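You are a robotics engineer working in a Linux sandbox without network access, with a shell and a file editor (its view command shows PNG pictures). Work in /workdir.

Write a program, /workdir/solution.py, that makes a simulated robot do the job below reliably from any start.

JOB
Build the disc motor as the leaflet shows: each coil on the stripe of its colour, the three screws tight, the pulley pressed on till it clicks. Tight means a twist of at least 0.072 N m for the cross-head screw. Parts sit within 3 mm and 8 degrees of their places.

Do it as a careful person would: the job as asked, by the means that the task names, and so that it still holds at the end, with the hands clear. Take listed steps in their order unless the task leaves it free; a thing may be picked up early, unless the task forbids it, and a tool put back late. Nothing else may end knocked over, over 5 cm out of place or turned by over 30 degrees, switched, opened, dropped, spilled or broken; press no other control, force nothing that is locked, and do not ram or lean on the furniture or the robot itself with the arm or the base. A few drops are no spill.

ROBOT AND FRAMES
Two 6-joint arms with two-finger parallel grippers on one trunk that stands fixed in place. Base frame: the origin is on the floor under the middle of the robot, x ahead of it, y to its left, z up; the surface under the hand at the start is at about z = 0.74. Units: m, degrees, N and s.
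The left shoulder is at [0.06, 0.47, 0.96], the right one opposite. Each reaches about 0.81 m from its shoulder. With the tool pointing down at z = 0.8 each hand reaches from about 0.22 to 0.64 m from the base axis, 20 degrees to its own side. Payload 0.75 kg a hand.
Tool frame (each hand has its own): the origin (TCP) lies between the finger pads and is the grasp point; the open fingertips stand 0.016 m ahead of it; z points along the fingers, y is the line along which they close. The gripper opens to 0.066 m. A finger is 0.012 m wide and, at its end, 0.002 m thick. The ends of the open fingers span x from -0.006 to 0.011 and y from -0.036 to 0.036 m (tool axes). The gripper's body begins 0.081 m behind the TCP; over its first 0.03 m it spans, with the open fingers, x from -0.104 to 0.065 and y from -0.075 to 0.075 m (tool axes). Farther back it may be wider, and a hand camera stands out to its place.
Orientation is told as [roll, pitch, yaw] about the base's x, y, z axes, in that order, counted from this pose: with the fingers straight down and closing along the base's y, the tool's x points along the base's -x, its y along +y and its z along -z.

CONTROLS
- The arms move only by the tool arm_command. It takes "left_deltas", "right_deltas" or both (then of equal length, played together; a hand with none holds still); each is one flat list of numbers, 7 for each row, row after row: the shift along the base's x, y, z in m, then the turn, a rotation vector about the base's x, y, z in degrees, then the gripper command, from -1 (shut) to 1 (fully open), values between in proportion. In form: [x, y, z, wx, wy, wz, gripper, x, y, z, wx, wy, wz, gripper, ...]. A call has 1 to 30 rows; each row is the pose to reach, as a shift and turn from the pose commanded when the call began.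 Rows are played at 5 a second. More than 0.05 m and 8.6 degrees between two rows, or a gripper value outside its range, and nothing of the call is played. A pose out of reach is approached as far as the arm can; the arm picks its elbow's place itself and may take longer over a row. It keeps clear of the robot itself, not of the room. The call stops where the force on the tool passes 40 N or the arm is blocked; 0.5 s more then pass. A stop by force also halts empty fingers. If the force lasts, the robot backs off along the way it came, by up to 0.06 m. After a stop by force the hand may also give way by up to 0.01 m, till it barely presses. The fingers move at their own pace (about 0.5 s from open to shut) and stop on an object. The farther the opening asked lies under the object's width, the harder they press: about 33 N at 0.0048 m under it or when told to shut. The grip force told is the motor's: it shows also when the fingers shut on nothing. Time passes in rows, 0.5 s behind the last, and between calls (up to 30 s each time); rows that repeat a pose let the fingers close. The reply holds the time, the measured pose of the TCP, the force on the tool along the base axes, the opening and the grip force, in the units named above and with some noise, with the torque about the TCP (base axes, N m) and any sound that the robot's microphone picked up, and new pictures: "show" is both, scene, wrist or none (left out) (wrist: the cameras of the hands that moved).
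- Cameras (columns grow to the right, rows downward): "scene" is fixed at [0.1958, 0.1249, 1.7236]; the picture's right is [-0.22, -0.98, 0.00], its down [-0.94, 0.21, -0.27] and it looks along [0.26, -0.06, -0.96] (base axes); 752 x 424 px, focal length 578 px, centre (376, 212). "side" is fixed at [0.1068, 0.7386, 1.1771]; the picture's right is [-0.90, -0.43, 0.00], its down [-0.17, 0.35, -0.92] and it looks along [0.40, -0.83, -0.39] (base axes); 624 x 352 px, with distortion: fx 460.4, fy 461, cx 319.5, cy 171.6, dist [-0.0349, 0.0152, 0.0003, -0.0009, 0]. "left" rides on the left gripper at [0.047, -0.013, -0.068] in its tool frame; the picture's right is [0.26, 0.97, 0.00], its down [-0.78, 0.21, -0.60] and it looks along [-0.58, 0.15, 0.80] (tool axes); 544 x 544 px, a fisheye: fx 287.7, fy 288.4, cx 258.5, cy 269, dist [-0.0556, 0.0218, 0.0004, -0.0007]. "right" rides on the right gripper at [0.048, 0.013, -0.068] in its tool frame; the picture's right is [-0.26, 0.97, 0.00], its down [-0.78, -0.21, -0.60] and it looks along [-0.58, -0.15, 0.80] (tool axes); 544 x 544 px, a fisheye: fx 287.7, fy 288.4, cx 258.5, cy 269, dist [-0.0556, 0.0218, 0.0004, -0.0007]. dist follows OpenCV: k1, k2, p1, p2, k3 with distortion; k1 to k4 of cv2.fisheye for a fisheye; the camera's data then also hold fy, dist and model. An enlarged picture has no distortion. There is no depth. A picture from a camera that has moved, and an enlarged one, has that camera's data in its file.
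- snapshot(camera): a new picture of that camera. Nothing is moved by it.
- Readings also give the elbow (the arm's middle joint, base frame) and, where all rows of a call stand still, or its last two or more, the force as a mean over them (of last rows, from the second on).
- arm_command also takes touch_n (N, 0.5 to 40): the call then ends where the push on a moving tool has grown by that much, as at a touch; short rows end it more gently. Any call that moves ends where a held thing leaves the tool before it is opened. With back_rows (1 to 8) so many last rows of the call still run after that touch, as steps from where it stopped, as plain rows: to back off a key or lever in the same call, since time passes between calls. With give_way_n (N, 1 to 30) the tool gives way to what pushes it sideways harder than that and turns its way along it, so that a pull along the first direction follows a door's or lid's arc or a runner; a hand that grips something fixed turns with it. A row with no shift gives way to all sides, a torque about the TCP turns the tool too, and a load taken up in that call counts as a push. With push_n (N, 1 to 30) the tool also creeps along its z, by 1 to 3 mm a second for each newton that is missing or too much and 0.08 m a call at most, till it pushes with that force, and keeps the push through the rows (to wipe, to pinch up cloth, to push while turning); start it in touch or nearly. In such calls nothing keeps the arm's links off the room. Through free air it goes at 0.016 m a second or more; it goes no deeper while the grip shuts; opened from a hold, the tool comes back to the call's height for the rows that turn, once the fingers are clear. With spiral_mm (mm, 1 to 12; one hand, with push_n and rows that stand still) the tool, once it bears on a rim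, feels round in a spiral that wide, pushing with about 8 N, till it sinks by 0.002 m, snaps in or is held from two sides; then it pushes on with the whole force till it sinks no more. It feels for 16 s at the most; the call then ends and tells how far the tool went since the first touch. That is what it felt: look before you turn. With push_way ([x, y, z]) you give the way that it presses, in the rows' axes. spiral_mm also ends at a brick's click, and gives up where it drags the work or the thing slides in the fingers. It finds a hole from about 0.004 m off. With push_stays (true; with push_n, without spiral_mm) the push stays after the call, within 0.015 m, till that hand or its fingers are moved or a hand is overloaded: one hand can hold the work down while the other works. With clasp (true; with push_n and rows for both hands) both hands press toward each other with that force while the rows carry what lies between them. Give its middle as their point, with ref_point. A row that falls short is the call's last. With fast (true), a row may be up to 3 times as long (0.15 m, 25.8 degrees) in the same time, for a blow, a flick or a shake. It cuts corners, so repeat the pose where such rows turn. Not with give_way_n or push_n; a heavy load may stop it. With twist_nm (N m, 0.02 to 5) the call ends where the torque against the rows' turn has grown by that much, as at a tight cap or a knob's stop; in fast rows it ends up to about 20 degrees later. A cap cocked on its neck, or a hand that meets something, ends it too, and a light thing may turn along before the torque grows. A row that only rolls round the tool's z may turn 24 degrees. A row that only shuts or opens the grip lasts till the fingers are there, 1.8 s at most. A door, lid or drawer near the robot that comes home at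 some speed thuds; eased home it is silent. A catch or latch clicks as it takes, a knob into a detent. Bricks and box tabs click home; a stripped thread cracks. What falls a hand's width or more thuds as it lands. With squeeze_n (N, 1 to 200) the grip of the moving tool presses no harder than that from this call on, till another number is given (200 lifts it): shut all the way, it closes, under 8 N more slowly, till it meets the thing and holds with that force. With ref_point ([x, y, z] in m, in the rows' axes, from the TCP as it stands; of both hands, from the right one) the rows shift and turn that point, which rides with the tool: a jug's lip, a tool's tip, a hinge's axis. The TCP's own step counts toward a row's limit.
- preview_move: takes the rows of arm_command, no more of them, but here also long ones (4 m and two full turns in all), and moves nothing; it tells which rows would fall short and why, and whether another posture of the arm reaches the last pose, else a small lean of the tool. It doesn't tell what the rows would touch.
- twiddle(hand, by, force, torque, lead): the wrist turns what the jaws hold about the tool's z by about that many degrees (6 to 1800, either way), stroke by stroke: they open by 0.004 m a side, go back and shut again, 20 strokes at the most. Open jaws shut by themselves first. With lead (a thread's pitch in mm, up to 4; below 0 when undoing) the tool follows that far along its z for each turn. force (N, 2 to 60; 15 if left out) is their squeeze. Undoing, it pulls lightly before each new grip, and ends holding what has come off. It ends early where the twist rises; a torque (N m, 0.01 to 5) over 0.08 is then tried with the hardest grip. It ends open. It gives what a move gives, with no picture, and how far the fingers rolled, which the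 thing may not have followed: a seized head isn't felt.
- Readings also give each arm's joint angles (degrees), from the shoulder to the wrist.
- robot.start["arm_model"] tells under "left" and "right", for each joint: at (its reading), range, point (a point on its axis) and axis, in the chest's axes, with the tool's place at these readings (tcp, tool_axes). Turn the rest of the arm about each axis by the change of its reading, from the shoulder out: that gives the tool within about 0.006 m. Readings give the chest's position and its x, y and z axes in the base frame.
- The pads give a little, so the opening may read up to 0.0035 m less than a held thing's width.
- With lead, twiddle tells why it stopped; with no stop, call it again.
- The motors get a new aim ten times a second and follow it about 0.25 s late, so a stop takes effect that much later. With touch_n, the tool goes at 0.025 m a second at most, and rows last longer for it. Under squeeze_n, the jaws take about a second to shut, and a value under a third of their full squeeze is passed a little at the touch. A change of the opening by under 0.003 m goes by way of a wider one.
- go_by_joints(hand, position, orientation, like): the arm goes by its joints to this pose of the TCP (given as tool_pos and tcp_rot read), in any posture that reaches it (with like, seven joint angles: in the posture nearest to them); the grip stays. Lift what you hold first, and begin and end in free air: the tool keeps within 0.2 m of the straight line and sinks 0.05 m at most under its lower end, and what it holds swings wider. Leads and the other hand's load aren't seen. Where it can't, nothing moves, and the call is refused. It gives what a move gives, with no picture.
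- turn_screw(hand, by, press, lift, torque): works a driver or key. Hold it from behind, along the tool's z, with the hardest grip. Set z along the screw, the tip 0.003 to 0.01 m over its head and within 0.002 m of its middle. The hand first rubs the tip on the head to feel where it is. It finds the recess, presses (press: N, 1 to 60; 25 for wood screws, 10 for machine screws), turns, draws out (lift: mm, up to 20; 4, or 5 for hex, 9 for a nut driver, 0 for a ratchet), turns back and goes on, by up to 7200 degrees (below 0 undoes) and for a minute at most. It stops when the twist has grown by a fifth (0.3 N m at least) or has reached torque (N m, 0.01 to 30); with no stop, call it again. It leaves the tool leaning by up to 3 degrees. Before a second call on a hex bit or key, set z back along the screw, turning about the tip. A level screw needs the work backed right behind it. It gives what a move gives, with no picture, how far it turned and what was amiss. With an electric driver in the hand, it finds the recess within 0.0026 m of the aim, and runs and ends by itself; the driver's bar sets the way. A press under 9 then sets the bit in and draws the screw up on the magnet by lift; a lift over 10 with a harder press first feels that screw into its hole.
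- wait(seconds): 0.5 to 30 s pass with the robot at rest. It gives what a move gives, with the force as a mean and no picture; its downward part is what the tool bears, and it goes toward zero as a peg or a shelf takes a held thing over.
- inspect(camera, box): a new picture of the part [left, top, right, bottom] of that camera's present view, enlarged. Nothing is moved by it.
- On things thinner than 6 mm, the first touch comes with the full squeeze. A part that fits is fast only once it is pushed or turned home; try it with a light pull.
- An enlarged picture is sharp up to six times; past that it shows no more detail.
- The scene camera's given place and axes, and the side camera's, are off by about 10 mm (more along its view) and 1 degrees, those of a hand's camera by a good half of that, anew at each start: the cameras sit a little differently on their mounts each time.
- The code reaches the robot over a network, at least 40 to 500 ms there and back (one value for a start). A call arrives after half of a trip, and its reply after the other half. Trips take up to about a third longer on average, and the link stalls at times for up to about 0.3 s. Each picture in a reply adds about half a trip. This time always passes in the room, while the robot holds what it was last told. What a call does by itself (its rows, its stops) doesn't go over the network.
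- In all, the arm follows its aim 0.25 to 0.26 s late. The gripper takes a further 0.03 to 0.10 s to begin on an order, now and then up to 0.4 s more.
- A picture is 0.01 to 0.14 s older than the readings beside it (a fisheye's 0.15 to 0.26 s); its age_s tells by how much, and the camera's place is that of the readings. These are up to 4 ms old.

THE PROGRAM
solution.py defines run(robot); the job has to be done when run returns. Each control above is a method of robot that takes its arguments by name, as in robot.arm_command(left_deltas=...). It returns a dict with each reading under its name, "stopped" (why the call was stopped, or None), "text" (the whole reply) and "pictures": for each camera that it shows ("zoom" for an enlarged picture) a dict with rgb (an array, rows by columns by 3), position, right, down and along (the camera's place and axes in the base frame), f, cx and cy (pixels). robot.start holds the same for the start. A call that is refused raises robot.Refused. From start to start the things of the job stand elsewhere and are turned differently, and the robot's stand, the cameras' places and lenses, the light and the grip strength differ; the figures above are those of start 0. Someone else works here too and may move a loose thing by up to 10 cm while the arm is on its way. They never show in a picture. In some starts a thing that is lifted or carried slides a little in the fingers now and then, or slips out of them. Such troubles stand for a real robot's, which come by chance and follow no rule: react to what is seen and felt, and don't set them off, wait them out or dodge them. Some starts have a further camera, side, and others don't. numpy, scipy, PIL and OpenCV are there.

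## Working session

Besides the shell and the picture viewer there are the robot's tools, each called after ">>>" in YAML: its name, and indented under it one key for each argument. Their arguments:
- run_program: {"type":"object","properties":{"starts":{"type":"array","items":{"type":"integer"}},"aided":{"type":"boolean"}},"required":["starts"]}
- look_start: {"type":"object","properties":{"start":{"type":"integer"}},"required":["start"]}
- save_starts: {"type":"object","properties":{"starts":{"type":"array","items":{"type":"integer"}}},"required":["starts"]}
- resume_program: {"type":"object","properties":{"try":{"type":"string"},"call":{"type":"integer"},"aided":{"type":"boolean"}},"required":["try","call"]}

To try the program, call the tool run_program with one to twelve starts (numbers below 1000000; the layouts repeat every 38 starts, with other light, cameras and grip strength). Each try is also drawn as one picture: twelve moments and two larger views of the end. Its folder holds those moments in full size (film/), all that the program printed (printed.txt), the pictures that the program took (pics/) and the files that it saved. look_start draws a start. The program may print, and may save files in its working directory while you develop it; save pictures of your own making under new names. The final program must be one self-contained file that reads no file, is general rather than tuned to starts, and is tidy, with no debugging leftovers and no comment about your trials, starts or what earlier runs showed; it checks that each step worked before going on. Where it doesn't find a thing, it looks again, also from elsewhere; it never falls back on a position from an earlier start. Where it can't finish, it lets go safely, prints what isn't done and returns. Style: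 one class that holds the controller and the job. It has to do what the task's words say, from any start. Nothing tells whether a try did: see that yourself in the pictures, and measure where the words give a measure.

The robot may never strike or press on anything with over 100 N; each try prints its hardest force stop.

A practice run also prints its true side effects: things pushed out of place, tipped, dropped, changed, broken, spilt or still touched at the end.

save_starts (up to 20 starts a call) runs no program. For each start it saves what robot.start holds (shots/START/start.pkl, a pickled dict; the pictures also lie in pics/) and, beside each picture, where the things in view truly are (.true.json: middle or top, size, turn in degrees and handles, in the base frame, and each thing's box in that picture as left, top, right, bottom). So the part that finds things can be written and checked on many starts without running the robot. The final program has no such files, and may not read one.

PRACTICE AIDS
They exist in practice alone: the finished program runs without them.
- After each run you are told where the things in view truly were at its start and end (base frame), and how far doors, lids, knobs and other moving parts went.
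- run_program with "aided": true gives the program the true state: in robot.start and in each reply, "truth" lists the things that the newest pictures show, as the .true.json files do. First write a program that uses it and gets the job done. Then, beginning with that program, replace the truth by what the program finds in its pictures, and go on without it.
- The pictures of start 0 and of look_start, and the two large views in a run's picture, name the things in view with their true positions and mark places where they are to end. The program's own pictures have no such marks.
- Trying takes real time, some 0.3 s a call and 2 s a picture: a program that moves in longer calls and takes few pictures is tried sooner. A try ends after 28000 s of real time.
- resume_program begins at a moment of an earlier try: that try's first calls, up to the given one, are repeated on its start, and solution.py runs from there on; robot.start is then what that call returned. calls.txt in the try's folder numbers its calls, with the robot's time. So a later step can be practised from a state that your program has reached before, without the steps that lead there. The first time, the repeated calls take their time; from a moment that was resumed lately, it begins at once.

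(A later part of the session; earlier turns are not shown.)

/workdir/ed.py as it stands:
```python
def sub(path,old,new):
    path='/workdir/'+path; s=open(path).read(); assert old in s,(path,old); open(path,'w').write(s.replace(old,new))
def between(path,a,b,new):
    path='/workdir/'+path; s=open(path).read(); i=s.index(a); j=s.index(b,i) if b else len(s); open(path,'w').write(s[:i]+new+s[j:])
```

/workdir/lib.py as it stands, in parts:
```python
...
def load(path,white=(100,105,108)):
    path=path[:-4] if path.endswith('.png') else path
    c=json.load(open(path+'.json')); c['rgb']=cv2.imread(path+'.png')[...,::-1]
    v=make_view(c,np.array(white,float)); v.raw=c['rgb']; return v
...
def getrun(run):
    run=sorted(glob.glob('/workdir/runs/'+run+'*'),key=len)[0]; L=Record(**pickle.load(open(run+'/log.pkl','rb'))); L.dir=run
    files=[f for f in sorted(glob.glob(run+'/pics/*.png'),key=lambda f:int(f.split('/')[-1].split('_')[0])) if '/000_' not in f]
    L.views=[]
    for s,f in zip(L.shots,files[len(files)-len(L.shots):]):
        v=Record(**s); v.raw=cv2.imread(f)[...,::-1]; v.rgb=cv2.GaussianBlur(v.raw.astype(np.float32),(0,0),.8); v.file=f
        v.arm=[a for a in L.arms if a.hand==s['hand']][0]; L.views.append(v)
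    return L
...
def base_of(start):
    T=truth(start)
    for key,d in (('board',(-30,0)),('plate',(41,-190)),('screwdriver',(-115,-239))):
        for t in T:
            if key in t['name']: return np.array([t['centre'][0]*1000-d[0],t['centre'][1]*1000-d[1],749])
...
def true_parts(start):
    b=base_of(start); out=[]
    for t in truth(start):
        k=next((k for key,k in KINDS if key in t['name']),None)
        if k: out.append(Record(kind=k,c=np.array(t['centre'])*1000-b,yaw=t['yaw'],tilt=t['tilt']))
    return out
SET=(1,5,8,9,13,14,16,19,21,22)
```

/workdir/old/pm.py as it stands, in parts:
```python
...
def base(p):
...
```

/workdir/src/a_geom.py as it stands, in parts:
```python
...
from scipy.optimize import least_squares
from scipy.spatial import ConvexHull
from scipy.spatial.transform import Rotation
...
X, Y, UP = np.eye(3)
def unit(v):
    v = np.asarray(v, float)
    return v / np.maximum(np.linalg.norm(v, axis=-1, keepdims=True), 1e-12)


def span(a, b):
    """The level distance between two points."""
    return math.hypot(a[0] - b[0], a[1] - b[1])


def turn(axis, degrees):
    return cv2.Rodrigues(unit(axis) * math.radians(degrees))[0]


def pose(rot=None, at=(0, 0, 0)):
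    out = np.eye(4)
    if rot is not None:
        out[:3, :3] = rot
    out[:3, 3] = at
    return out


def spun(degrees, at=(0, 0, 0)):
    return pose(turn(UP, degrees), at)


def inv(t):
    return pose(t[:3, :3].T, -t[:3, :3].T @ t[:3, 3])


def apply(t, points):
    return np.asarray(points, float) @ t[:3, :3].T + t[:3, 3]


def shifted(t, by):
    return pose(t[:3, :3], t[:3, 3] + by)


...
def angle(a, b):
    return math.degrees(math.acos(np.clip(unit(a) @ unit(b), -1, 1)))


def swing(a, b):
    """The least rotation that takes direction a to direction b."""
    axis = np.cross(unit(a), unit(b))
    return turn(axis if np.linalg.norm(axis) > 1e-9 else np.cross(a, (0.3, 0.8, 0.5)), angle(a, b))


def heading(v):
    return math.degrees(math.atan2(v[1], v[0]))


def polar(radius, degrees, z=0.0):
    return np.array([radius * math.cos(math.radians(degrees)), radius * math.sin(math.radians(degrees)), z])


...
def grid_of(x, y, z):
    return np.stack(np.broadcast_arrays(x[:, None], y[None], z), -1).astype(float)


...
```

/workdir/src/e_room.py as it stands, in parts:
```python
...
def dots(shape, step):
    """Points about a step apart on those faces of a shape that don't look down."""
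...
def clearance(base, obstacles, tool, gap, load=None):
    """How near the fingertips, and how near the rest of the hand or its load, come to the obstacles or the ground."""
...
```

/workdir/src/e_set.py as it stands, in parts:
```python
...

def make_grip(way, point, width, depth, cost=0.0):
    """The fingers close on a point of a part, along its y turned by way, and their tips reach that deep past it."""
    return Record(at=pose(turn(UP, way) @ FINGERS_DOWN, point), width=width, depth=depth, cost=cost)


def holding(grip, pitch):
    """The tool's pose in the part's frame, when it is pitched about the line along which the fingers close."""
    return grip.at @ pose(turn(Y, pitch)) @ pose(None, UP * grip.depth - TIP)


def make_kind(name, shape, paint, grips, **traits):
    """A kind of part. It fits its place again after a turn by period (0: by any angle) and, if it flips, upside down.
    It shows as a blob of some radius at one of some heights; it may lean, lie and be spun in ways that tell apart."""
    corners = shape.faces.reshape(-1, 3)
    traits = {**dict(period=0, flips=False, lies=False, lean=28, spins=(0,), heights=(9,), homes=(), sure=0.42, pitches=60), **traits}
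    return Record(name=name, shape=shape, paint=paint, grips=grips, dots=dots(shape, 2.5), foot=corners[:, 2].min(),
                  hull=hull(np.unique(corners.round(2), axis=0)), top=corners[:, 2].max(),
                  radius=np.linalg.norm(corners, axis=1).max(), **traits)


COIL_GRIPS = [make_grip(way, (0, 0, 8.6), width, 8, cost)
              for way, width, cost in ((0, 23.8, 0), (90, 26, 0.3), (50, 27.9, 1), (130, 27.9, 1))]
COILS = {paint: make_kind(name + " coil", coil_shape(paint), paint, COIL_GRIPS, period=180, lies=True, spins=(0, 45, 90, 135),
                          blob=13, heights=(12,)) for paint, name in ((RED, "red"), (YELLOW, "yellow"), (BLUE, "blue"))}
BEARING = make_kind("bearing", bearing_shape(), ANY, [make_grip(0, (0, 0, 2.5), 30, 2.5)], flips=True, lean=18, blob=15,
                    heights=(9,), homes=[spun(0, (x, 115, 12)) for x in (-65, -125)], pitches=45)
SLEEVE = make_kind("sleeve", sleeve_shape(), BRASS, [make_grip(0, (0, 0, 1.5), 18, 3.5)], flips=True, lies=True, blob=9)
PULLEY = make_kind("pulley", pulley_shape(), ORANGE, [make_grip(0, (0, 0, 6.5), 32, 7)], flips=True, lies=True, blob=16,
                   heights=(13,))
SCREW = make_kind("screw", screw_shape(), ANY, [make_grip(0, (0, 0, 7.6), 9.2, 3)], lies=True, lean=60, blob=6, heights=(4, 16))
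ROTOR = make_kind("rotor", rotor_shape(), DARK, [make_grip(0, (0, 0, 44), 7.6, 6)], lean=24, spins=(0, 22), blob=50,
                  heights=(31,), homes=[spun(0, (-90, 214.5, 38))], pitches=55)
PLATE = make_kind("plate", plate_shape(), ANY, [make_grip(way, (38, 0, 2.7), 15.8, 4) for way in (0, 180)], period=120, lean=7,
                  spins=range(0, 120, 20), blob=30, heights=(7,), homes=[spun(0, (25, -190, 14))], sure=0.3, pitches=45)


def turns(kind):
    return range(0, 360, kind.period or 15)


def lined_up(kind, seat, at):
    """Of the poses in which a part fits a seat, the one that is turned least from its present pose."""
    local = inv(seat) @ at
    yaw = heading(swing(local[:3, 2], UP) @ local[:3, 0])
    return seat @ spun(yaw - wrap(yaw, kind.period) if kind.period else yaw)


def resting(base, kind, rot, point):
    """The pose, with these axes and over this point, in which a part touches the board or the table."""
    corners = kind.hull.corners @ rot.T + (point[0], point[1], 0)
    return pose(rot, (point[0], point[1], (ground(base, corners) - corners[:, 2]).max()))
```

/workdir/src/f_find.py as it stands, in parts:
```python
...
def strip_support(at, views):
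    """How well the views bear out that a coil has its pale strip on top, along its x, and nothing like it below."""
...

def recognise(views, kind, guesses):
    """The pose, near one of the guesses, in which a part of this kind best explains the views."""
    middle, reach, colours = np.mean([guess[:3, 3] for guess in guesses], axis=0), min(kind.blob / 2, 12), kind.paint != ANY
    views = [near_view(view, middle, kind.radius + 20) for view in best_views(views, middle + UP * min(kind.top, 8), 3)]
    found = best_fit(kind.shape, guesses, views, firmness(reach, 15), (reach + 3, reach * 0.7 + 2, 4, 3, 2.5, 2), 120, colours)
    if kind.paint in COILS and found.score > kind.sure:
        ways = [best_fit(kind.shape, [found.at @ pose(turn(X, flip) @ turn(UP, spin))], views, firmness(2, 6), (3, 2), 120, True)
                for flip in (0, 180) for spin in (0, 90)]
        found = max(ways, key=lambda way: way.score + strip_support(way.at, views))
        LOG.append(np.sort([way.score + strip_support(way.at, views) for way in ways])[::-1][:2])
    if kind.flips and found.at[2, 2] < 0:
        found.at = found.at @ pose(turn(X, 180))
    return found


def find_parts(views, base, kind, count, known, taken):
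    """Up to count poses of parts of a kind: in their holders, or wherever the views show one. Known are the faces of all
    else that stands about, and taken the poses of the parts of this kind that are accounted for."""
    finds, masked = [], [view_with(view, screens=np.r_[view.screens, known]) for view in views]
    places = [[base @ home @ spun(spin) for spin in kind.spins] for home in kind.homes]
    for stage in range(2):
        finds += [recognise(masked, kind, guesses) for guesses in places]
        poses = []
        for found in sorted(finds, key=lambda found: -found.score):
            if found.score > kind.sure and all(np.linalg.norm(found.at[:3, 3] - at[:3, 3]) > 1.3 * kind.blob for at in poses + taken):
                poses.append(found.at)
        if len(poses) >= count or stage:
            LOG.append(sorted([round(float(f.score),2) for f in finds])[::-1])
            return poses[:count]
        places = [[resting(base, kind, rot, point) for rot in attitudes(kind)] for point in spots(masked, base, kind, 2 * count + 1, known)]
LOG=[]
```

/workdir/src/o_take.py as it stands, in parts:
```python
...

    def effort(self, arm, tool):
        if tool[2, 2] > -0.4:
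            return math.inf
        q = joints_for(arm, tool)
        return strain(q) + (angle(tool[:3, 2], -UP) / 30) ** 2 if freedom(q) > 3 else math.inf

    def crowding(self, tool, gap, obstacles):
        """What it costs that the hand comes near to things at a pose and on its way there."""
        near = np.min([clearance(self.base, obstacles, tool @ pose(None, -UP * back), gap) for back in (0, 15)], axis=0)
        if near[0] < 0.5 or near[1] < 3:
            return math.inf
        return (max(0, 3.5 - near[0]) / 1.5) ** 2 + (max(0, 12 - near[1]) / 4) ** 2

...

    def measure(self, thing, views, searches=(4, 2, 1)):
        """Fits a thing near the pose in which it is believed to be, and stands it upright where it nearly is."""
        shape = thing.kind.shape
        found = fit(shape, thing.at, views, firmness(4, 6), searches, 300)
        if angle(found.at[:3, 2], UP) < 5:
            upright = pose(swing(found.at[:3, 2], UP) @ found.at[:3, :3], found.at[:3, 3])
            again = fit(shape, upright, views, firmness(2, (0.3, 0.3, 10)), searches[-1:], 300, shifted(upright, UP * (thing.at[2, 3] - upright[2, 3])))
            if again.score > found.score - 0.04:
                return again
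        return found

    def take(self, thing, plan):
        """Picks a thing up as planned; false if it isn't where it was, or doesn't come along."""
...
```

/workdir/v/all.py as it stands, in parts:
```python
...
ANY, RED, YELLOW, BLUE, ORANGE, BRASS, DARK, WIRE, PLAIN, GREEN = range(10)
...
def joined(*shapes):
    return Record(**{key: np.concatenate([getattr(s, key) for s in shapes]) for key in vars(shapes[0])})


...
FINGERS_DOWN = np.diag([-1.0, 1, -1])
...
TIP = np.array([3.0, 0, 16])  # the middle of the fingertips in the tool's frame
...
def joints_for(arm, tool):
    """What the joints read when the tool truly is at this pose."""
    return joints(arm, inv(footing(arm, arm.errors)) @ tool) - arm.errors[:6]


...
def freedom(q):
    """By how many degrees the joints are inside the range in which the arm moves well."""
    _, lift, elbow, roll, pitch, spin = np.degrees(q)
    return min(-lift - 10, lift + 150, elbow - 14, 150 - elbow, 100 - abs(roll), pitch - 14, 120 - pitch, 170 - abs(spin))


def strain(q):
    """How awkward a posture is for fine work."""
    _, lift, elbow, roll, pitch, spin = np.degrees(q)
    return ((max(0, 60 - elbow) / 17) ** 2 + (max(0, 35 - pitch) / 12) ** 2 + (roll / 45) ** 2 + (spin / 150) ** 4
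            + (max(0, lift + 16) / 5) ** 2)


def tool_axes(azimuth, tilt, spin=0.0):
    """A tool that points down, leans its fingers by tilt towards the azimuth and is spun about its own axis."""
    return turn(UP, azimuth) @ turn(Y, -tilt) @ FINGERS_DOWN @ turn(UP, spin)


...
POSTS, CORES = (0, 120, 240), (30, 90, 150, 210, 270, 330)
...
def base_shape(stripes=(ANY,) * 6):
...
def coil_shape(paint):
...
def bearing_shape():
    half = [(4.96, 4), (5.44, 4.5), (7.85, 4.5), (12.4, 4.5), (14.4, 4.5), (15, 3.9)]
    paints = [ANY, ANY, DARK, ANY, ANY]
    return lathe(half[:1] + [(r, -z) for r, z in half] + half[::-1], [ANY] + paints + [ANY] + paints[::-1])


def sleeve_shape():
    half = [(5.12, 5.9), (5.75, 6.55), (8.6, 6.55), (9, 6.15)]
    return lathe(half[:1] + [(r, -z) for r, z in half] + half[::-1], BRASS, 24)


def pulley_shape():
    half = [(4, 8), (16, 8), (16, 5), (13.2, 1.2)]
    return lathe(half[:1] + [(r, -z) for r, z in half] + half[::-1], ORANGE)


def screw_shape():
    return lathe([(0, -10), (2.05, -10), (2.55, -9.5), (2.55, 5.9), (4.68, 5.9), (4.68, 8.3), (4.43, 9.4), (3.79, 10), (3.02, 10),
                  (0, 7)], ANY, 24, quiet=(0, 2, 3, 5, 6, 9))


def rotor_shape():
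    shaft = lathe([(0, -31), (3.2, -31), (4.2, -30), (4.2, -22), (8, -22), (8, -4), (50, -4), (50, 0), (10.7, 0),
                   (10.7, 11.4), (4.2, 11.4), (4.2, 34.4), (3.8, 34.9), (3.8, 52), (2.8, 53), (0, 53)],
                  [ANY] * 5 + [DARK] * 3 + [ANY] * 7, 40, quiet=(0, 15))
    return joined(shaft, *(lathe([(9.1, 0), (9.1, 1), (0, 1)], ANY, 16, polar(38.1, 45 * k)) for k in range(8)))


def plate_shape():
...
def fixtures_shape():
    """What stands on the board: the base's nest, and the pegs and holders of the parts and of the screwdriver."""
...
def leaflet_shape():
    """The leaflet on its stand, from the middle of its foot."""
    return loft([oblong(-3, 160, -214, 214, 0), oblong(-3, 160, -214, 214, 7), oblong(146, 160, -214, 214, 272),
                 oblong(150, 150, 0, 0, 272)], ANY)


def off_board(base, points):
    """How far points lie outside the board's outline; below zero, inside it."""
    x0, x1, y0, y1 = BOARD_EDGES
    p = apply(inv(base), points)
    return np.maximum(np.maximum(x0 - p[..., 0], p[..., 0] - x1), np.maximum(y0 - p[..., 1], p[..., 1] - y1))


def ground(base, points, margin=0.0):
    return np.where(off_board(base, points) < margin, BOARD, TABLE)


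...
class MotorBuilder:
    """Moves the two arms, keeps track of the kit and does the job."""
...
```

```bash
cd /workdir; cp -r src old/src_ctx4; python3 - <<'E'
exec(open('ed.py').read())
# ---- kinds
between('src/e_set.py','def make_grip','def holding','''FLIP = pose(turn(X, 180))


def make_grip(way, point, width, depth, cost=0.0):
    """The fingers close on a point of a part, along its y turned by way, and their tips reach that deep past it. A point
    under the part's middle is taken from below."""
    down = FINGERS_DOWN if point[2] > 0 else np.eye(3)
    return Record(at=pose(turn(UP, way) @ down, point), width=width, depth=depth, cost=cost)


def end_grips(height, width, *depths):
    return [make_grip(0, (0, 0, side * height), width, depth, k) for side in (1, -1) for k, depth in enumerate(depths)]


''')
between('src/e_set.py','def make_kind','def turns','''def make_kind(name, shape, paint, grips, **traits):
    """A kind of part. It fits its place again after a turn by period (0: by any angle) and, if it flips, upside down.
    It shows as a blob of some radius at one of some heights, in its homes or loose; it may lean, lie, and be spun in ways
    that look different. Let go at a tilt of up to rights, it falls upright."""
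    corners = shape.faces.reshape(-1, 3)
    usual = dict(period=0, flips=False, lies=False, lean=28, spins=(0,), heights=(9,), homes=(), sure=0.42, pitches=60, rights=33)
    return Record(name=name, shape=shape, paint=paint, grips=grips, dots=dots(shape, 2.5), foot=corners[:, 2].min(),
                  hull=hull(np.unique(corners.round(2), axis=0)), top=corners[:, 2].max(),
                  radius=np.linalg.norm(corners, axis=1).max(), **{**usual, **traits})


COIL_GRIPS = [make_grip(way, (0, 0, height), width, 8, cost) for height in (8.6, -8.6)
              for way, width, cost in ((0, 23.8, 0), (90, 26, 0.3), (50, 27.9, 1.5), (130, 27.9, 1.5))]
COILS = {paint: make_kind(name + " coil", coil_shape(paint), paint, COIL_GRIPS, period=180, lies=True, spins=(0, 45, 90, 135),
                          blob=13, heights=(12,)) for paint, name in ((RED, "red"), (YELLOW, "yellow"), (BLUE, "blue"))}
BEARING = make_kind("bearing", bearing_shape(), ANY, end_grips(2.5, 30, 2.5, 1), flips=True, lean=18, blob=15,
                    homes=[spun(0, (x, 115, 12)) for x in (-65, -125)], pitches=45)
SLEEVE = make_kind("sleeve", sleeve_shape(), BRASS, end_grips(1.5, 18, 3.5), flips=True, lies=True, blob=9)
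PULLEY = make_kind("pulley", pulley_shape(), ORANGE, end_grips(6.5, 32, 7), flips=True, lies=True, blob=16, heights=(13,))
SCREW = make_kind("screw", screw_shape(), ANY, [make_grip(0, (0, 0, 7.6), 9.2, 3), make_grip(0, (0, 0, 7.6), 9.2, 1.2, 1),
                                                make_grip(0, (0, 0, -6), 5, 3, 3)],
                  lies=True, lean=60, blob=6, heights=(4, 16), pitches=85, rights=3)
ROTOR = make_kind("rotor", rotor_shape(), DARK, [make_grip(0, (0, 0, 44), 7.6, 6)], lean=24, spins=(0, 22), blob=50,
                  heights=(31,), homes=[spun(0, (-90, 214.5, 38))], pitches=55, rights=3)
PLATE = make_kind("plate", plate_shape(), ANY, [make_grip(way, (38, 0, 2.7), 15.8, 4) for way in (0, 180)], period=120, lean=7,
                  spins=range(0, 120, 20), blob=30, heights=(7,), homes=[spun(0, (25, -190, 14))], sure=0.3, pitches=45, rights=8)
KIT = [ROTOR, PLATE, BEARING, BEARING, PULLEY, *COILS.values(), *COILS.values(), SLEEVE, SCREW, SCREW, SCREW]


def make_slot(name, kind, seat, entry, until):
    """A part's place in the base's frame. The part enters it entry higher, and may be let go until higher."""
    return Record(name=name, kind=kind, seat=seat, entry=entry, until=until, thing=None, done=False)


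def leaflet_steps(stripes):
    """The places of the parts, step by step."""
    return [[make_slot("the lower bearing", BEARING, spun(0, UP * 11.5), 5, 3)],
            [make_slot("the %s at %d degrees" % (COILS[paint].name, way), COILS[paint], spun(way + 90, polar(38, way, 21.3)), 18.3, 5)
             for way, paint in zip(CORES, stripes)],
            [make_slot("the rotor", ROTOR, spun(0, UP * 38.3), 9, 2)],
            [make_slot("the sleeve", SLEEVE, spun(0, UP * 56.2), 41.6, 12)],
            [make_slot("the plate", PLATE, spun(0, UP * 60), 3, 1)],
            [make_slot("the screw at %d degrees" % way, SCREW, spun(0, polar(64, way, 60)), 15.9, 9) for way in POSTS],
            [make_slot("the upper bearing", BEARING, spun(0, UP * 67.5), 28.3, 5)],
            [make_slot("the pulley", PULLEY, spun(0, UP * 83.5), 15.8, 3)]]


def right_way_up(kind, at, up=UP):
    return at @ FLIP if kind.flips and at[:3, 2] @ up < 0 else at


''')
sub('src/f_find.py','''    if kind.flips and found.at[2, 2] < 0:
        found.at = found.at @ pose(turn(X, 180))
    return found
''','''    found.at = right_way_up(kind, found.at)
    return found
''')
sub('src/f_find.py',"def recognise(views, kind, guesses):","def recognise(views, kind, guesses, older=()):")
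sub('src/f_find.py',"found = max(ways, key=lambda way: way.score + strip_support(way.at, views))","found = max(ways, key=lambda way: way.score + strip_support(way.at, views + list(older)))")
sub('src/f_find.py',"        LOG.append(np.sort([way.score + strip_support(way.at, views) for way in ways])[::-1][:2])\n","")
sub('src/f_find.py',"            LOG.append(sorted([round(float(f.score),2) for f in finds])[::-1])\n","")
sub('src/f_find.py',"LOG=[]\n","")
sub('src/f_find.py',"reach * 0.7 + 2, 4, 3, 2.5, 2), 120, colours)","reach * 0.7 + 2, 4, 3, 2.5, 2), 160, colours)")
open('src/e_room.py','a').write('''def cheapest(options, extra, patience):
    """The option that costs least once an extra, which is slow to reckon, is added; the likeliest are tried first."""
    best = Record(cost=math.inf)
    for option in sorted(options, key=lambda option: option.cost)[:patience]:
        if option.cost >= best.cost:
            break
        cost = option.cost + extra(option)
        if cost < best.cost:
            best = Record(**{**vars(option), "cost": cost})
    return best


''')
E
cat > src/o_plan.py <<'E'

    # ------------------------------------------------------------------------------------------------ planning

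    def effort(self, arm, tool):
        if tool[2, 2] > -0.3:
            return math.inf
        q = joints_for(arm, tool)
        return strain(q) + (angle(tool[:3, 2], -UP) / 30) ** 2 if freedom(q) > 3 else math.inf

    def crowding(self, tool, gap, obstacles):
        """What it costs that the hand comes near to things at a pose and on its way there."""
        near = clearance(self.base, obstacles, tool, gap)
        if near[0] > -0.5 and near[1] > 2:
            near = np.minimum(near, clearance(self.base, obstacles, tool @ pose(None, -UP * 15), gap))
        if near[0] <= -0.5 or near[1] <= 2:
            return math.inf
        return (max(0, 3.5 - near[0]) / 1.5) ** 2 + (max(0, 12 - near[1]) / 4) ** 2

    def seatings(self, slots):
        """Gives the ways in which an arm can take a part, held so, to one of these slots."""
        def endings(arm, hold):
            ends = [Record(slot=slot, seat=self.base @ slot.seat @ spun(way)) for slot in slots for way in turns(slot.kind)]
            for end in ends:
                end.tool = shifted(end.seat, UP * end.slot.until) @ inv(hold)
                end.cost = self.effort(arm, end.tool)
            return ends
        return endings

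    def reach(self, arm, point, tilt):
        rot = tool_axes(heading(point - arm.shoulder), tilt)
        return self.effort(arm, pose(rot, point - rot @ TIP))

    def free_spots(self, thing, slots):
        """Places with room to set a thing down, each with the arm that is best to take it on from there, and at what cost."""
        obstacles, seat = self.obstacles([thing]), apply(self.base, slots[0].seat[:3, 3] + UP * thing.kind.top)
        points = apply(self.base, grid_of(np.arange(-145, 100, 20), np.arange(-380, 400, 20), 0)).reshape(-1, 3)
        points[:, 2] = ground(self.base, points)
        room = cKDTree(obstacles[:, :2]).query(points[:, :2])[0] - thing.kind.radius
        free = (room > 14) & (abs(off_board(self.base, points)) > thing.kind.radius + 8)
        seated = [(arm, tilt, self.reach(arm, seat, tilt)) for arm in self.arms for tilt in (5, 15, 25, 35)]
        spots = []
        for point, spare in zip(points[free], room[free]):
            cost, k = min((self.reach(arm, point + UP * 15, tilt) / 2 + cost, k) for k, (arm, tilt, cost) in enumerate(seated))
            spots.append(Record(point=point, arm=seated[k][0], cost=cost + (max(0, 40 - spare) / 15) ** 2))
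        return [spot for spot in spots if spot.cost < 30 and (thing.at is None or span(spot.point, thing.at[:3, 3]) > 30)]

    def stagings(self, thing, slots):
        """Gives the ways in which an arm can set a part, held so, down where and how it is better to take: upright, or
        lying with its top towards the arm that goes on with it."""
        kind, spots, tables = thing.kind, self.free_spots(thing, slots), {}
        rots = np.array([tool_axes(way, tilt) for way in range(0, 360, 15) for tilt in range(-50, 55, 5)])
        for arm in self.arms:
            tables[arm.hand] = chosen = []
            for spot in sorted(spots, key=lambda spot: spot.cost + min(self.reach(arm, spot.point + UP * 15, t) for t in (10, 30))):
                if len(chosen) < 5 and all(span(spot.point, other.point) > 50 for other, _ in chosen):
                    chosen.append((spot, np.array([self.effort(arm, pose(rot, spot.point + UP * 25)) for rot in rots])))

        def endings(arm, hold):
            axes, ends = rots @ hold[:3, 2], []
            tilts = np.degrees(np.arccos(np.clip(abs(axes[:, 2]) if kind.flips else axes[:, 2], -1, 1)))
            for spot, efforts in tables[arm.hand]:
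                towards = axes @ unit((spot.arm.shoulder - spot.point) * (1, 1, 0))
                lying = 11 + 6 * (1 - (abs(towards) if kind.flips else towards)) + ((tilts - 90) / 12) ** 2
                outlook = np.where(tilts <= kind.rights, (tilts / 24) ** 2, np.where(kind.lies & (abs(tilts - 90) < 20), lying, np.inf))
                costs = spot.cost + efforts / 2 + outlook
                for k in np.argsort(costs)[:6]:
                    seat = resting(self.base, kind, rots[k] @ hold[:3, :3], spot.point)
                    ends.append(Record(slot=None, seat=seat, tool=shifted(seat, UP) @ inv(hold), cost=costs[k]))
            return ends
        return endings

    def ending(self, ends, gap, obstacles):
        return cheapest(ends, lambda end: self.crowding(end.tool, gap + 5, obstacles), 14)

    def plan(self, thing, endings, pitches):
        """The best way to take a thing up and bring it to one of the endings, if there is any."""
        kind, obstacles, options = thing.kind, self.obstacles([thing]), []
        for arm, grip, pitch in product(self.arms, kind.grips, range(-pitches, pitches + 1, 5)):
            tools = [thing.at @ spun(way) @ holding(grip, pitch) for way in turns(kind)]
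            takes = [Record(cost=effort / 2 + (14 - play) / 8, tool=tool, opening=grip.width + play)
                     for tool, effort in ((tool, self.effort(arm, tool)) for tool in tools) if effort < 40 for play in (14, 8)]
            if takes:
                ends = endings(arm, right_way_up(kind, inv(holding(grip, pitch)), -UP))
                least = min(take.cost for take in takes) + min([end.cost for end in ends] + [math.inf])
                options.append(Record(cost=least + min(abs(pitch) / 40, 1.6) ** 2 + grip.cost, least=least, arm=arm, grip=grip,
                                      takes=takes, ends=ends, endings=endings))

        def extra(option):
            option.take = cheapest(option.takes, lambda take: self.crowding(take.tool, take.opening, obstacles), 14)
            if option.take.cost == math.inf:
                return math.inf
            option.end = self.ending(option.ends, option.grip.width, obstacles)
            return option.take.cost + option.end.cost - option.least
        return cheapest(options, extra, 150)

    def best_plan(self, thing, slots):
        """Straight to its slot where that is easy, else by way of a free spot."""
        direct = self.plan(thing, self.seatings(slots), thing.kind.pitches)
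        if direct.cost < 9 + 6 * thing.relays:
            return direct
        relay = self.plan(thing, self.stagings(thing, slots), 120 if thing.kind.lies else thing.kind.pitches)
        relay.cost += 3 + 20 * (thing.kind.rights < 10)
        return direct if direct.cost <= relay.cost else relay
E
python3 - <<'E'
exec(open('/workdir/ed.py').read())
sub('src/a_geom.py','import ConvexHull','import ConvexHull, cKDTree')
between('src/o_take.py','    def effort','    def measure','')
E
mv src/o_take.py src/p_take.py; mv src/p_put.py src/q_put.py
cat > v/t9.py <<'E'
exec(open('/workdir/lib.py').read())
import copy
MotorBuilder.note=lambda *a:None
L0=getrun('028_start1'); LEAF={}
def world(s):
    d=MotorBuilder.__new__(MotorBuilder); d.arms=copy.deepcopy(L0.arms)
    for a in d.arms: a.errors=a.errors*0
    d.base=spun(0,base_of(s)); d.things=[]; lf=spun(0,(170,0,-9))
    if s in SET:
        L=getrun('028_start%d'%s); F=pickle.load(open(L.dir+'/found.pkl','rb')); lf=inv(L.base)@F['leaflet']
    for t in true_parts(s):
        k=t.kind; c=t.c.copy()
        out=np.array([(c[0]>100)*1.-(c[0]<-165),(c[1]>280 and -165<c[0]<110)*1.,0]); out=out if out.any() else Y
        rot=turn(np.cross(UP,out),t.tilt)@turn(UP,t.yaw if t.tilt<80 else 90*round(t.yaw/90))
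        at=spun(0,(25,-190,14)) if k is PLATE else pose(rot,c-rot@(0,0,11)*(k is ROTOR))
        d.things.append(Record(kind=k,at=d.base@at,done=False,relays=0))
    d.fixed=np.r_[apply(d.base,dots(joined(base_shape(),fixtures_shape()),3)),apply(d.base@lf,dots(leaflet_shape(),7))]
    return d
def show(t,p,t0):
    r=inv(d.base)@t.at
    if p.cost==math.inf: return '%s %s t%d NO PLAN'%(t.kind.name,r[:3,3].round(),angle(r[:3,2],UP))
    h=inv(p.take.tool)@t.at
    return '%s %s t%d: %s cost %.1f (take %.1f tilt %d elb %d; end %.1f tilt %d elb %d) pitch %d w%.0f -> %s t%d %.1fs'%(t.kind.name,r[:3,3].round(),angle(r[:3,2],UP),p.arm.hand[0],p.cost,p.take.cost,angle(p.take.tool[:3,2],-UP),np.degrees(joints_for(p.arm,p.take.tool)[2]),p.end.cost,angle(p.end.tool[:3,2],-UP),np.degrees(joints_for(p.arm,p.end.tool)[2]),angle(h[:3,2],-UP),p.grip.width,p.end.slot.name[4:] if p.end.slot else (inv(d.base)@p.end.seat)[:3,3].round(),angle(p.end.seat[:3,2],UP),time.time()-t0)
for s in [int(a) for a in sys.argv[2:]]:
    d=world(s); print('=====',s,d.base[:2,3]); relays=0
    for step in leaflet_steps((BLUE,RED,YELLOW)*2):
        for t in [t for t in d.things if not t.done and any(t.kind is sl.kind for sl in step)]:
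            for k in range(5):
                slots=[sl for sl in step if sl.kind is t.kind and not sl.done]
                if not slots: break
                t0=time.time(); p=d.best_plan(t,slots)
                if p.cost>float(sys.argv[1]) or not p.end.slot: print(show(t,p,t0))
                if p.cost==math.inf: break
                if p.end.slot: p.end.slot.done=t.done=True; t.at=p.end.seat; break
                at=right_way_up(t.kind,p.end.seat); z=at[:3,2]; to=UP if angle(z,UP)<45 else z*(1,1,0)
                t.at=resting(d.base,t.kind,swing(z,to)@at[:3,:3],at[:3,3]); t.relays+=1
E
(python3 v/t9.py 0 1 > v/o1.txt &  python3 v/t9.py 0 22 > v/o2.txt; wait); cat v/o1.txt v/o2.txt
```

```text
===== 1 [ 480. -170.]
bearing [-65. 115.  12.] t0: r cost 0.7 (take 0.2 tilt 0 elb 50; end 0.5 tilt 0 elb 61) pitch 0 w30 -> lower bearing t0 1.1s
red coil [118.  63.   6.] t30: r cost 8.4 (take 2.3 tilt 32 elb 40; end 1.3 tilt 34 elb 53) pitch 50 w26 -> [  35. -380.    3.] t14 0.7s
red coil [  35. -380.    0.] t0: r cost 0.0 (take 0.0 tilt 0 elb 79; end 0.0 tilt 0 elb 69) pitch 0 w24 -> red coil at 270 degrees t0 0.1s
yellow coil [ 49. 377.   0.] t0: l cost 4.7 (take 0.0 tilt 4 elb 58; end 1.7 tilt 4 elb 78) pitch 4 w24 -> [-145.  240.    9.] t0 0.7s
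yellow coil [-145.  240.    9.] t0: r cost 1.7 (take 0.9 tilt 14 elb 45; end 0.4 tilt 14 elb 60) pitch 14 w26 -> yellow coil at 150 degrees t0 0.1s
blue coil [120. 182.   6.] t25: l cost 15.8 (take 4.5 tilt 45 elb 40; end 4.3 tilt 40 elb 60) pitch 64 w28 -> [-145.  240.   14.] t25 0.6s
blue coil [-145.  240.    9.] t0: r cost 1.5 (take 0.9 tilt 14 elb 45; end 0.4 tilt 14 elb 72) pitch 14 w24 -> blue coil at 210 degrees t0 0.1s
red coil [ 33. 273.   9.] t0: l cost 5.4 (take 0.5 tilt 14 elb 47; end 1.8 tilt 9 elb 83) pitch 14 w24 -> [-145.  240.   10.] t4 0.7s
red coil [-145.  240.    9.] t0: r cost 2.1 (take 0.9 tilt 14 elb 45; end 0.7 tilt 14 elb 66) pitch 14 w26 -> red coil at 90 degrees t0 0.2s
yellow coil [134. 263.   4.] t90: l cost 23.4 (take 1.9 tilt 40 elb 43; end 16.7 tilt 39 elb 42) pitch 130 w26 -> [-85.  80.  12.] t90 0.9s
yellow coil [-85.  80.  12.] t90: r cost 11.3 (take 4.7 tilt 40 elb 101; end 1.6 tilt 35 elb 58) pitch 50 w26 -> [  75. -260.   12.] t14 1.9s
yellow coil [  75. -260.    9.] t0: r cost 0.1 (take 0.0 tilt 4 elb 74; end 0.0 tilt 4 elb 61) pitch 4 w24 -> yellow coil at 330 degrees t0 0.1s
blue coil [-122.  171.    9.] t0: r cost 0.8 (take 0.1 tilt 4 elb 52; end 0.7 tilt 4 elb 47) pitch 4 w24 -> blue coil at 30 degrees t0 0.1s
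rotor [-59. 270.  31.] t0: r cost 3.6 (take 1.4 tilt 29 elb 37; end 1.7 tilt 29 elb 86) pitch 29 w8 -> rotor t0 0.2s
sleeve [ -52. -133.    6.] t0: r cost 0.0 (take 0.0 tilt 0 elb 95; end 0.0 tilt 0 elb 60) pitch 0 w18 -> sleeve t0 0.2s
plate [  25. -190.   14.] t0: r cost 0.0 (take 0.0 tilt 0 elb 88; end 0.0 tilt 0 elb 72) pitch 0 w16 -> plate t0 0.0s
screw [-164. -138.   10.] t0: r cost 0.0 (take 0.0 tilt 0 elb 119; end 0.0 tilt 0 elb 78) pitch 0 w9 -> screw at 240 degrees t0 0.7s
screw [-83. 150.  10.] t0: r cost 0.2 (take 0.2 tilt 4 elb 50; end 0.0 tilt 4 elb 63) pitch 4 w9 -> screw at 120 degrees t0 0.7s
bearing [-125.  115.   12.] t0: r cost 0.4 (take 0.0 tilt 0 elb 64; end 0.4 tilt 0 elb 59) pitch 0 w30 -> upper bearing t0 1.2s
pulley [-188.  139.   -1.] t0: r cost 0.0 (take 0.0 tilt 0 elb 69; end 0.0 tilt 0 elb 59) pitch 0 w32 -> pulley t0 0.3s
===== 22 [ 480. -220.]
bearing [-65. 115.  12.] t0: r cost 0.5 (take 0.0 tilt 0 elb 64; end 0.5 tilt 0 elb 71) pitch 0 w30 -> lower bearing t0 1.1s
red coil [-188.  299.    0.] t0: r cost 1.1 (take 0.7 tilt 14 elb 48; end 0.3 tilt 14 elb 60) pitch 14 w24 -> red coil at 270 degrees t0 0.2s
yellow coil [ 73. 318.   0.] t0: l cost 6.2 (take 0.8 tilt 19 elb 42; end 1.9 tilt 9 elb 89) pitch 19 w26 -> [-145.  320.    2.] t9 0.6s
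yellow coil [-145.  320.    0.] t0: r cost 2.3 (take 1.4 tilt 19 elb 35; end 0.7 tilt 19 elb 83) pitch 19 w24 -> yellow coil at 330 degrees t0 0.1s
blue coil [119.  25.   7.] t45: r cost 9.7 (take 1.8 tilt 29 elb 44; end 1.6 tilt 39 elb 57) pitch 54 w28 -> [  35. -320.    3.] t14 0.9s
blue coil [  35. -320.    0.] t0: r cost 0.1 (take 0.0 tilt 0 elb 80; end 0.1 tilt 0 elb 83) pitch 0 w24 -> blue coil at 210 degrees t0 0.1s
red coil [-157.  -14.    9.] t0: r cost 0.1 (take 0.0 tilt 0 elb 108; end 0.0 tilt 0 elb 64) pitch 0 w24 -> red coil at 90 degrees t0 0.1s
yellow coil [124. 289.   0.] t0: l cost 11.1 (take 3.9 tilt 45 elb 37; end 3.0 tilt 29 elb 66) pitch 45 w24 -> [-145.  320.    3.] t14 0.6s
yellow coil [-145.  320.    0.] t0: r cost 3.7 (take 1.5 tilt 14 elb 32; end 0.6 tilt 14 elb 80) pitch 14 w28 -> yellow coil at 150 degrees t0 0.2s
blue coil [-71. 310.   0.] t0: l cost 4.9 (take 0.0 tilt 0 elb 62; end 1.6 tilt 0 elb 80) pitch 0 w26 -> [-145.  320.    0.] t0 0.9s
blue coil [-145.  320.    0.] t0: r cost 2.5 (take 1.5 tilt 19 elb 37; end 0.8 tilt 19 elb 56) pitch 19 w24 -> blue coil at 30 degrees t0 0.1s
rotor [-90. 215.  38.] t0: r cost 0.3 (take 0.1 tilt 9 elb 52; end 0.1 tilt 9 elb 80) pitch 9 w8 -> rotor t0 0.2s
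sleeve [ -40. -216.    6.] t0: r cost 0.8 (take 0.3 tilt 14 elb 90; end 0.3 tilt 14 elb 60) pitch 14 w18 -> sleeve t0 0.9s
plate [  25. -190.   14.] t0: r cost 0.0 (take 0.0 tilt 0 elb 72; end 0.0 tilt 0 elb 58) pitch 0 w16 -> plate t0 0.0s
screw [ -52. -264.   10.] t0: r cost 0.9 (take 0.5 tilt 14 elb 98; end 0.3 tilt 14 elb 69) pitch 14 w9 -> screw at 0 degrees t0 1.0s
screw [ 1. 93. 10.] t0: r cost 0.1 (take 0.1 tilt 4 elb 58; end 0.0 tilt 4 elb 90) pitch 4 w9 -> screw at 240 degrees t0 0.6s
screw [-181. -104.   -6.] t81: r cost 38.1 (take 0.5 tilt 3 elb 123; end 11.1 tilt 4 elb 66) pitch 85 w9 -> [  95. -380.   -4.] t90 5.4s
screw [  95. -380.   -4.] t90: r cost 13.3 (take 2.1 tilt 19 elb 83; end 7.6 tilt 70 elb 63) pitch 70 w9 -> screw at 120 degrees t0 0.7s
bearing [-125.  115.   12.] t0: r cost 0.4 (take 0.0 tilt 0 elb 77; end 0.4 tilt 0 elb 69) pitch 0 w30 -> upper bearing t0 1.2s
pulley [-149. -172.    8.] t0: r cost 0.2 (take 0.2 tilt 0 elb 124; end 0.0 tilt 0 elb 68) pitch 0 w32 -> pulley t0 0.4s
```

```bash
cd /workdir && ls -la . src v | head -120 && wc -l src/*.py && cat mk.sh
```

```text
.:
total 392
drwxr-xr-x  9 agent agent   4096 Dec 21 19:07 .
drwxr-xr-x 22 root  root    4096 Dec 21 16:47 ..
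-rw-r--r--  1 agent agent   2434 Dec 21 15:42 bp.pkl
-rw-r--r--  1 agent agent   2434 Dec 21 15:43 bp2.pkl
-rw-r--r--  1 agent agent 202586 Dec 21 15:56 cal006.pkl
-rw-r--r--  1 agent agent   4422 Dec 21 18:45 dev.py
-rw-r--r--  1 agent agent    300 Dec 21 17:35 ed.py
-rw-r--r--  1 agent agent   2638 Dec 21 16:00 fz.pkl
-rw-r--r--  1 agent agent    839 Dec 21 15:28 lay.py
-rw-r--r--  1 agent agent   5913 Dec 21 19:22 lib.py
-rwxr-xr-x  1 agent agent    351 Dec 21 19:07 mk.sh
-rw-r--r--  1 agent agent    756 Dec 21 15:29 mont.py
drwxr-xr-x  5 agent agent   4096 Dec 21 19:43 old
drwxr-xr-x  2 agent agent   4096 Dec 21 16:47 pics
drwxr-xr-x 48 agent agent   4096 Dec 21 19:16 runs
-rw-r--r--  1 agent agent    356 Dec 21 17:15 sh.py
drwxr-xr-x 28 agent agent   4096 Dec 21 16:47 shots
-rw-r--r--  1 agent agent  66752 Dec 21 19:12 solution.py
drwxr-xr-x  2 agent agent   4096 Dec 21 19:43 src
drwxr-xr-x  3 agent agent   4096 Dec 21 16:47 start0
drwxr-xr-x  2 agent agent   4096 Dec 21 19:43 v
-rw-r--r--  1 agent agent    140 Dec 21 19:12 x1.py
-rw-r--r--  1 agent agent   1094 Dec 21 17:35 x2.py
-rw-r--r--  1 agent agent   2013 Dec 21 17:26 x3.py
-rw-r--r--  1 agent agent    740 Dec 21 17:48 x4.py
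-rw-r--r--  1 agent agent   1692 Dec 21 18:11 x5.py
-rw-r--r--  1 agent agent   1318 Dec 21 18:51 x6.py
-rw-r--r--  1 agent agent   1487 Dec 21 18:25 x7.py
-rw-r--r--  1 agent agent   1434 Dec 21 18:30 x8.py
-rw-r--r--  1 agent agent    632 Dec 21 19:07 x9.py
-rw-r--r--  1 agent agent   1611 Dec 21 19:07 xh.py

src:
total 108
drwxr-xr-x 2 agent agent  4096 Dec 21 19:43 .
drwxr-xr-x 9 agent agent  4096 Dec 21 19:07 ..
-rw-r--r-- 1 agent agent  2839 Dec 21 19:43 a_geom.py
-rw-r--r-- 1 agent agent 14678 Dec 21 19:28 b_view.py
-rw-r--r-- 1 agent agent  5963 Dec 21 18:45 c_arm.py
-rw-r--r-- 1 agent agent  5694 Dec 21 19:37 d_kit.py
-rw-r--r-- 1 agent agent  2931 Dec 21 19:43 e_room.py
-rw-r--r-- 1 agent agent  5345 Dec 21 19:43 e_set.py
-rw-r--r-- 1 agent agent 11150 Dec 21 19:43 f_find.py
-rw-r--r-- 1 agent agent  9367 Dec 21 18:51 m_motion.py
-rw-r--r-- 1 agent agent  6197 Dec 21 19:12 n_look.py
-rw-r--r-- 1 agent agent  6521 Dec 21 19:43 o_plan.py
-rw-r--r-- 1 agent agent  2291 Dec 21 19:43 p_take.py
-rw-r--r-- 1 agent agent  4773 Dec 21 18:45 q_put.py

v:
total 8428
drwxr-xr-x 2 agent agent    4096 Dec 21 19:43 .
drwxr-xr-x 9 agent agent    4096 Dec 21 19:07 ..
-rw-r--r-- 1 agent agent 2478527 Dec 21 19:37 a.png
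-rw-r--r-- 1 agent agent   77749 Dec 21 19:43 all.py
-rw-r--r-- 1 agent agent   10473 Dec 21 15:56 an2.txt
-rw-r--r-- 1 agent agent 1762443 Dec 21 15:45 b.png
-rw-r--r-- 1 agent agent 2900343 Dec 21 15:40 c.png
-rw-r--r-- 1 agent agent 1327625 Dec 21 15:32 d.png
-rw-r--r-- 1 agent agent    2696 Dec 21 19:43 o1.txt
-rw-r--r-- 1 agent agent    2694 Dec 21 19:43 o2.txt
-rw-r--r-- 1 agent agent     762 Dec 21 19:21 t1.py
-rw-r--r-- 1 agent agent     846 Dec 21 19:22 t2.py
-rw-r--r-- 1 agent agent    1834 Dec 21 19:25 t3.py
-rw-r--r-- 1 agent agent    1538 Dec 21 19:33 t4.py
-rw-r--r-- 1 agent agent     725 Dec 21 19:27 t5.py
-rw-r--r-- 1 agent agent    1326 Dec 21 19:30 t6.py
-rw-r--r-- 1 agent agent     998 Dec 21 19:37 t7.py
-rw-r--r-- 1 agent agent     517 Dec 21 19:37 t8.py
-rw-r--r-- 1 agent agent    2521 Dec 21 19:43 t9.py
-rw-r--r-- 1 agent agent    2274 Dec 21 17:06 truth0.pkl
  103 src/a_geom.py
  295 src/b_view.py
  125 src/c_arm.py
  112 src/d_kit.py
   65 src/e_room.py
   90 src/e_set.py
  203 src/f_find.py
  171 src/m_motion.py
  106 src/n_look.py
  103 src/o_plan.py
   40 src/p_take.py
   82 src/q_put.py
 1495 total
#!/bin/bash
# mk.sh experiment.py [resume state]  |  mk.sh final
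cd /workdir
if [ "$1" = final ]; then cat src/[a-z]_*.py > solution.py; else
{ cat src/[a-y]_*.py; if [ -n "$2" ]; then echo "RESUME='/workdir/runs/$2'"; else echo "RESUME=None"; fi; cat dev.py xh.py $1; } > solution.py; fi
python3 -c "import ast;ast.parse(open('solution.py').read())"
```

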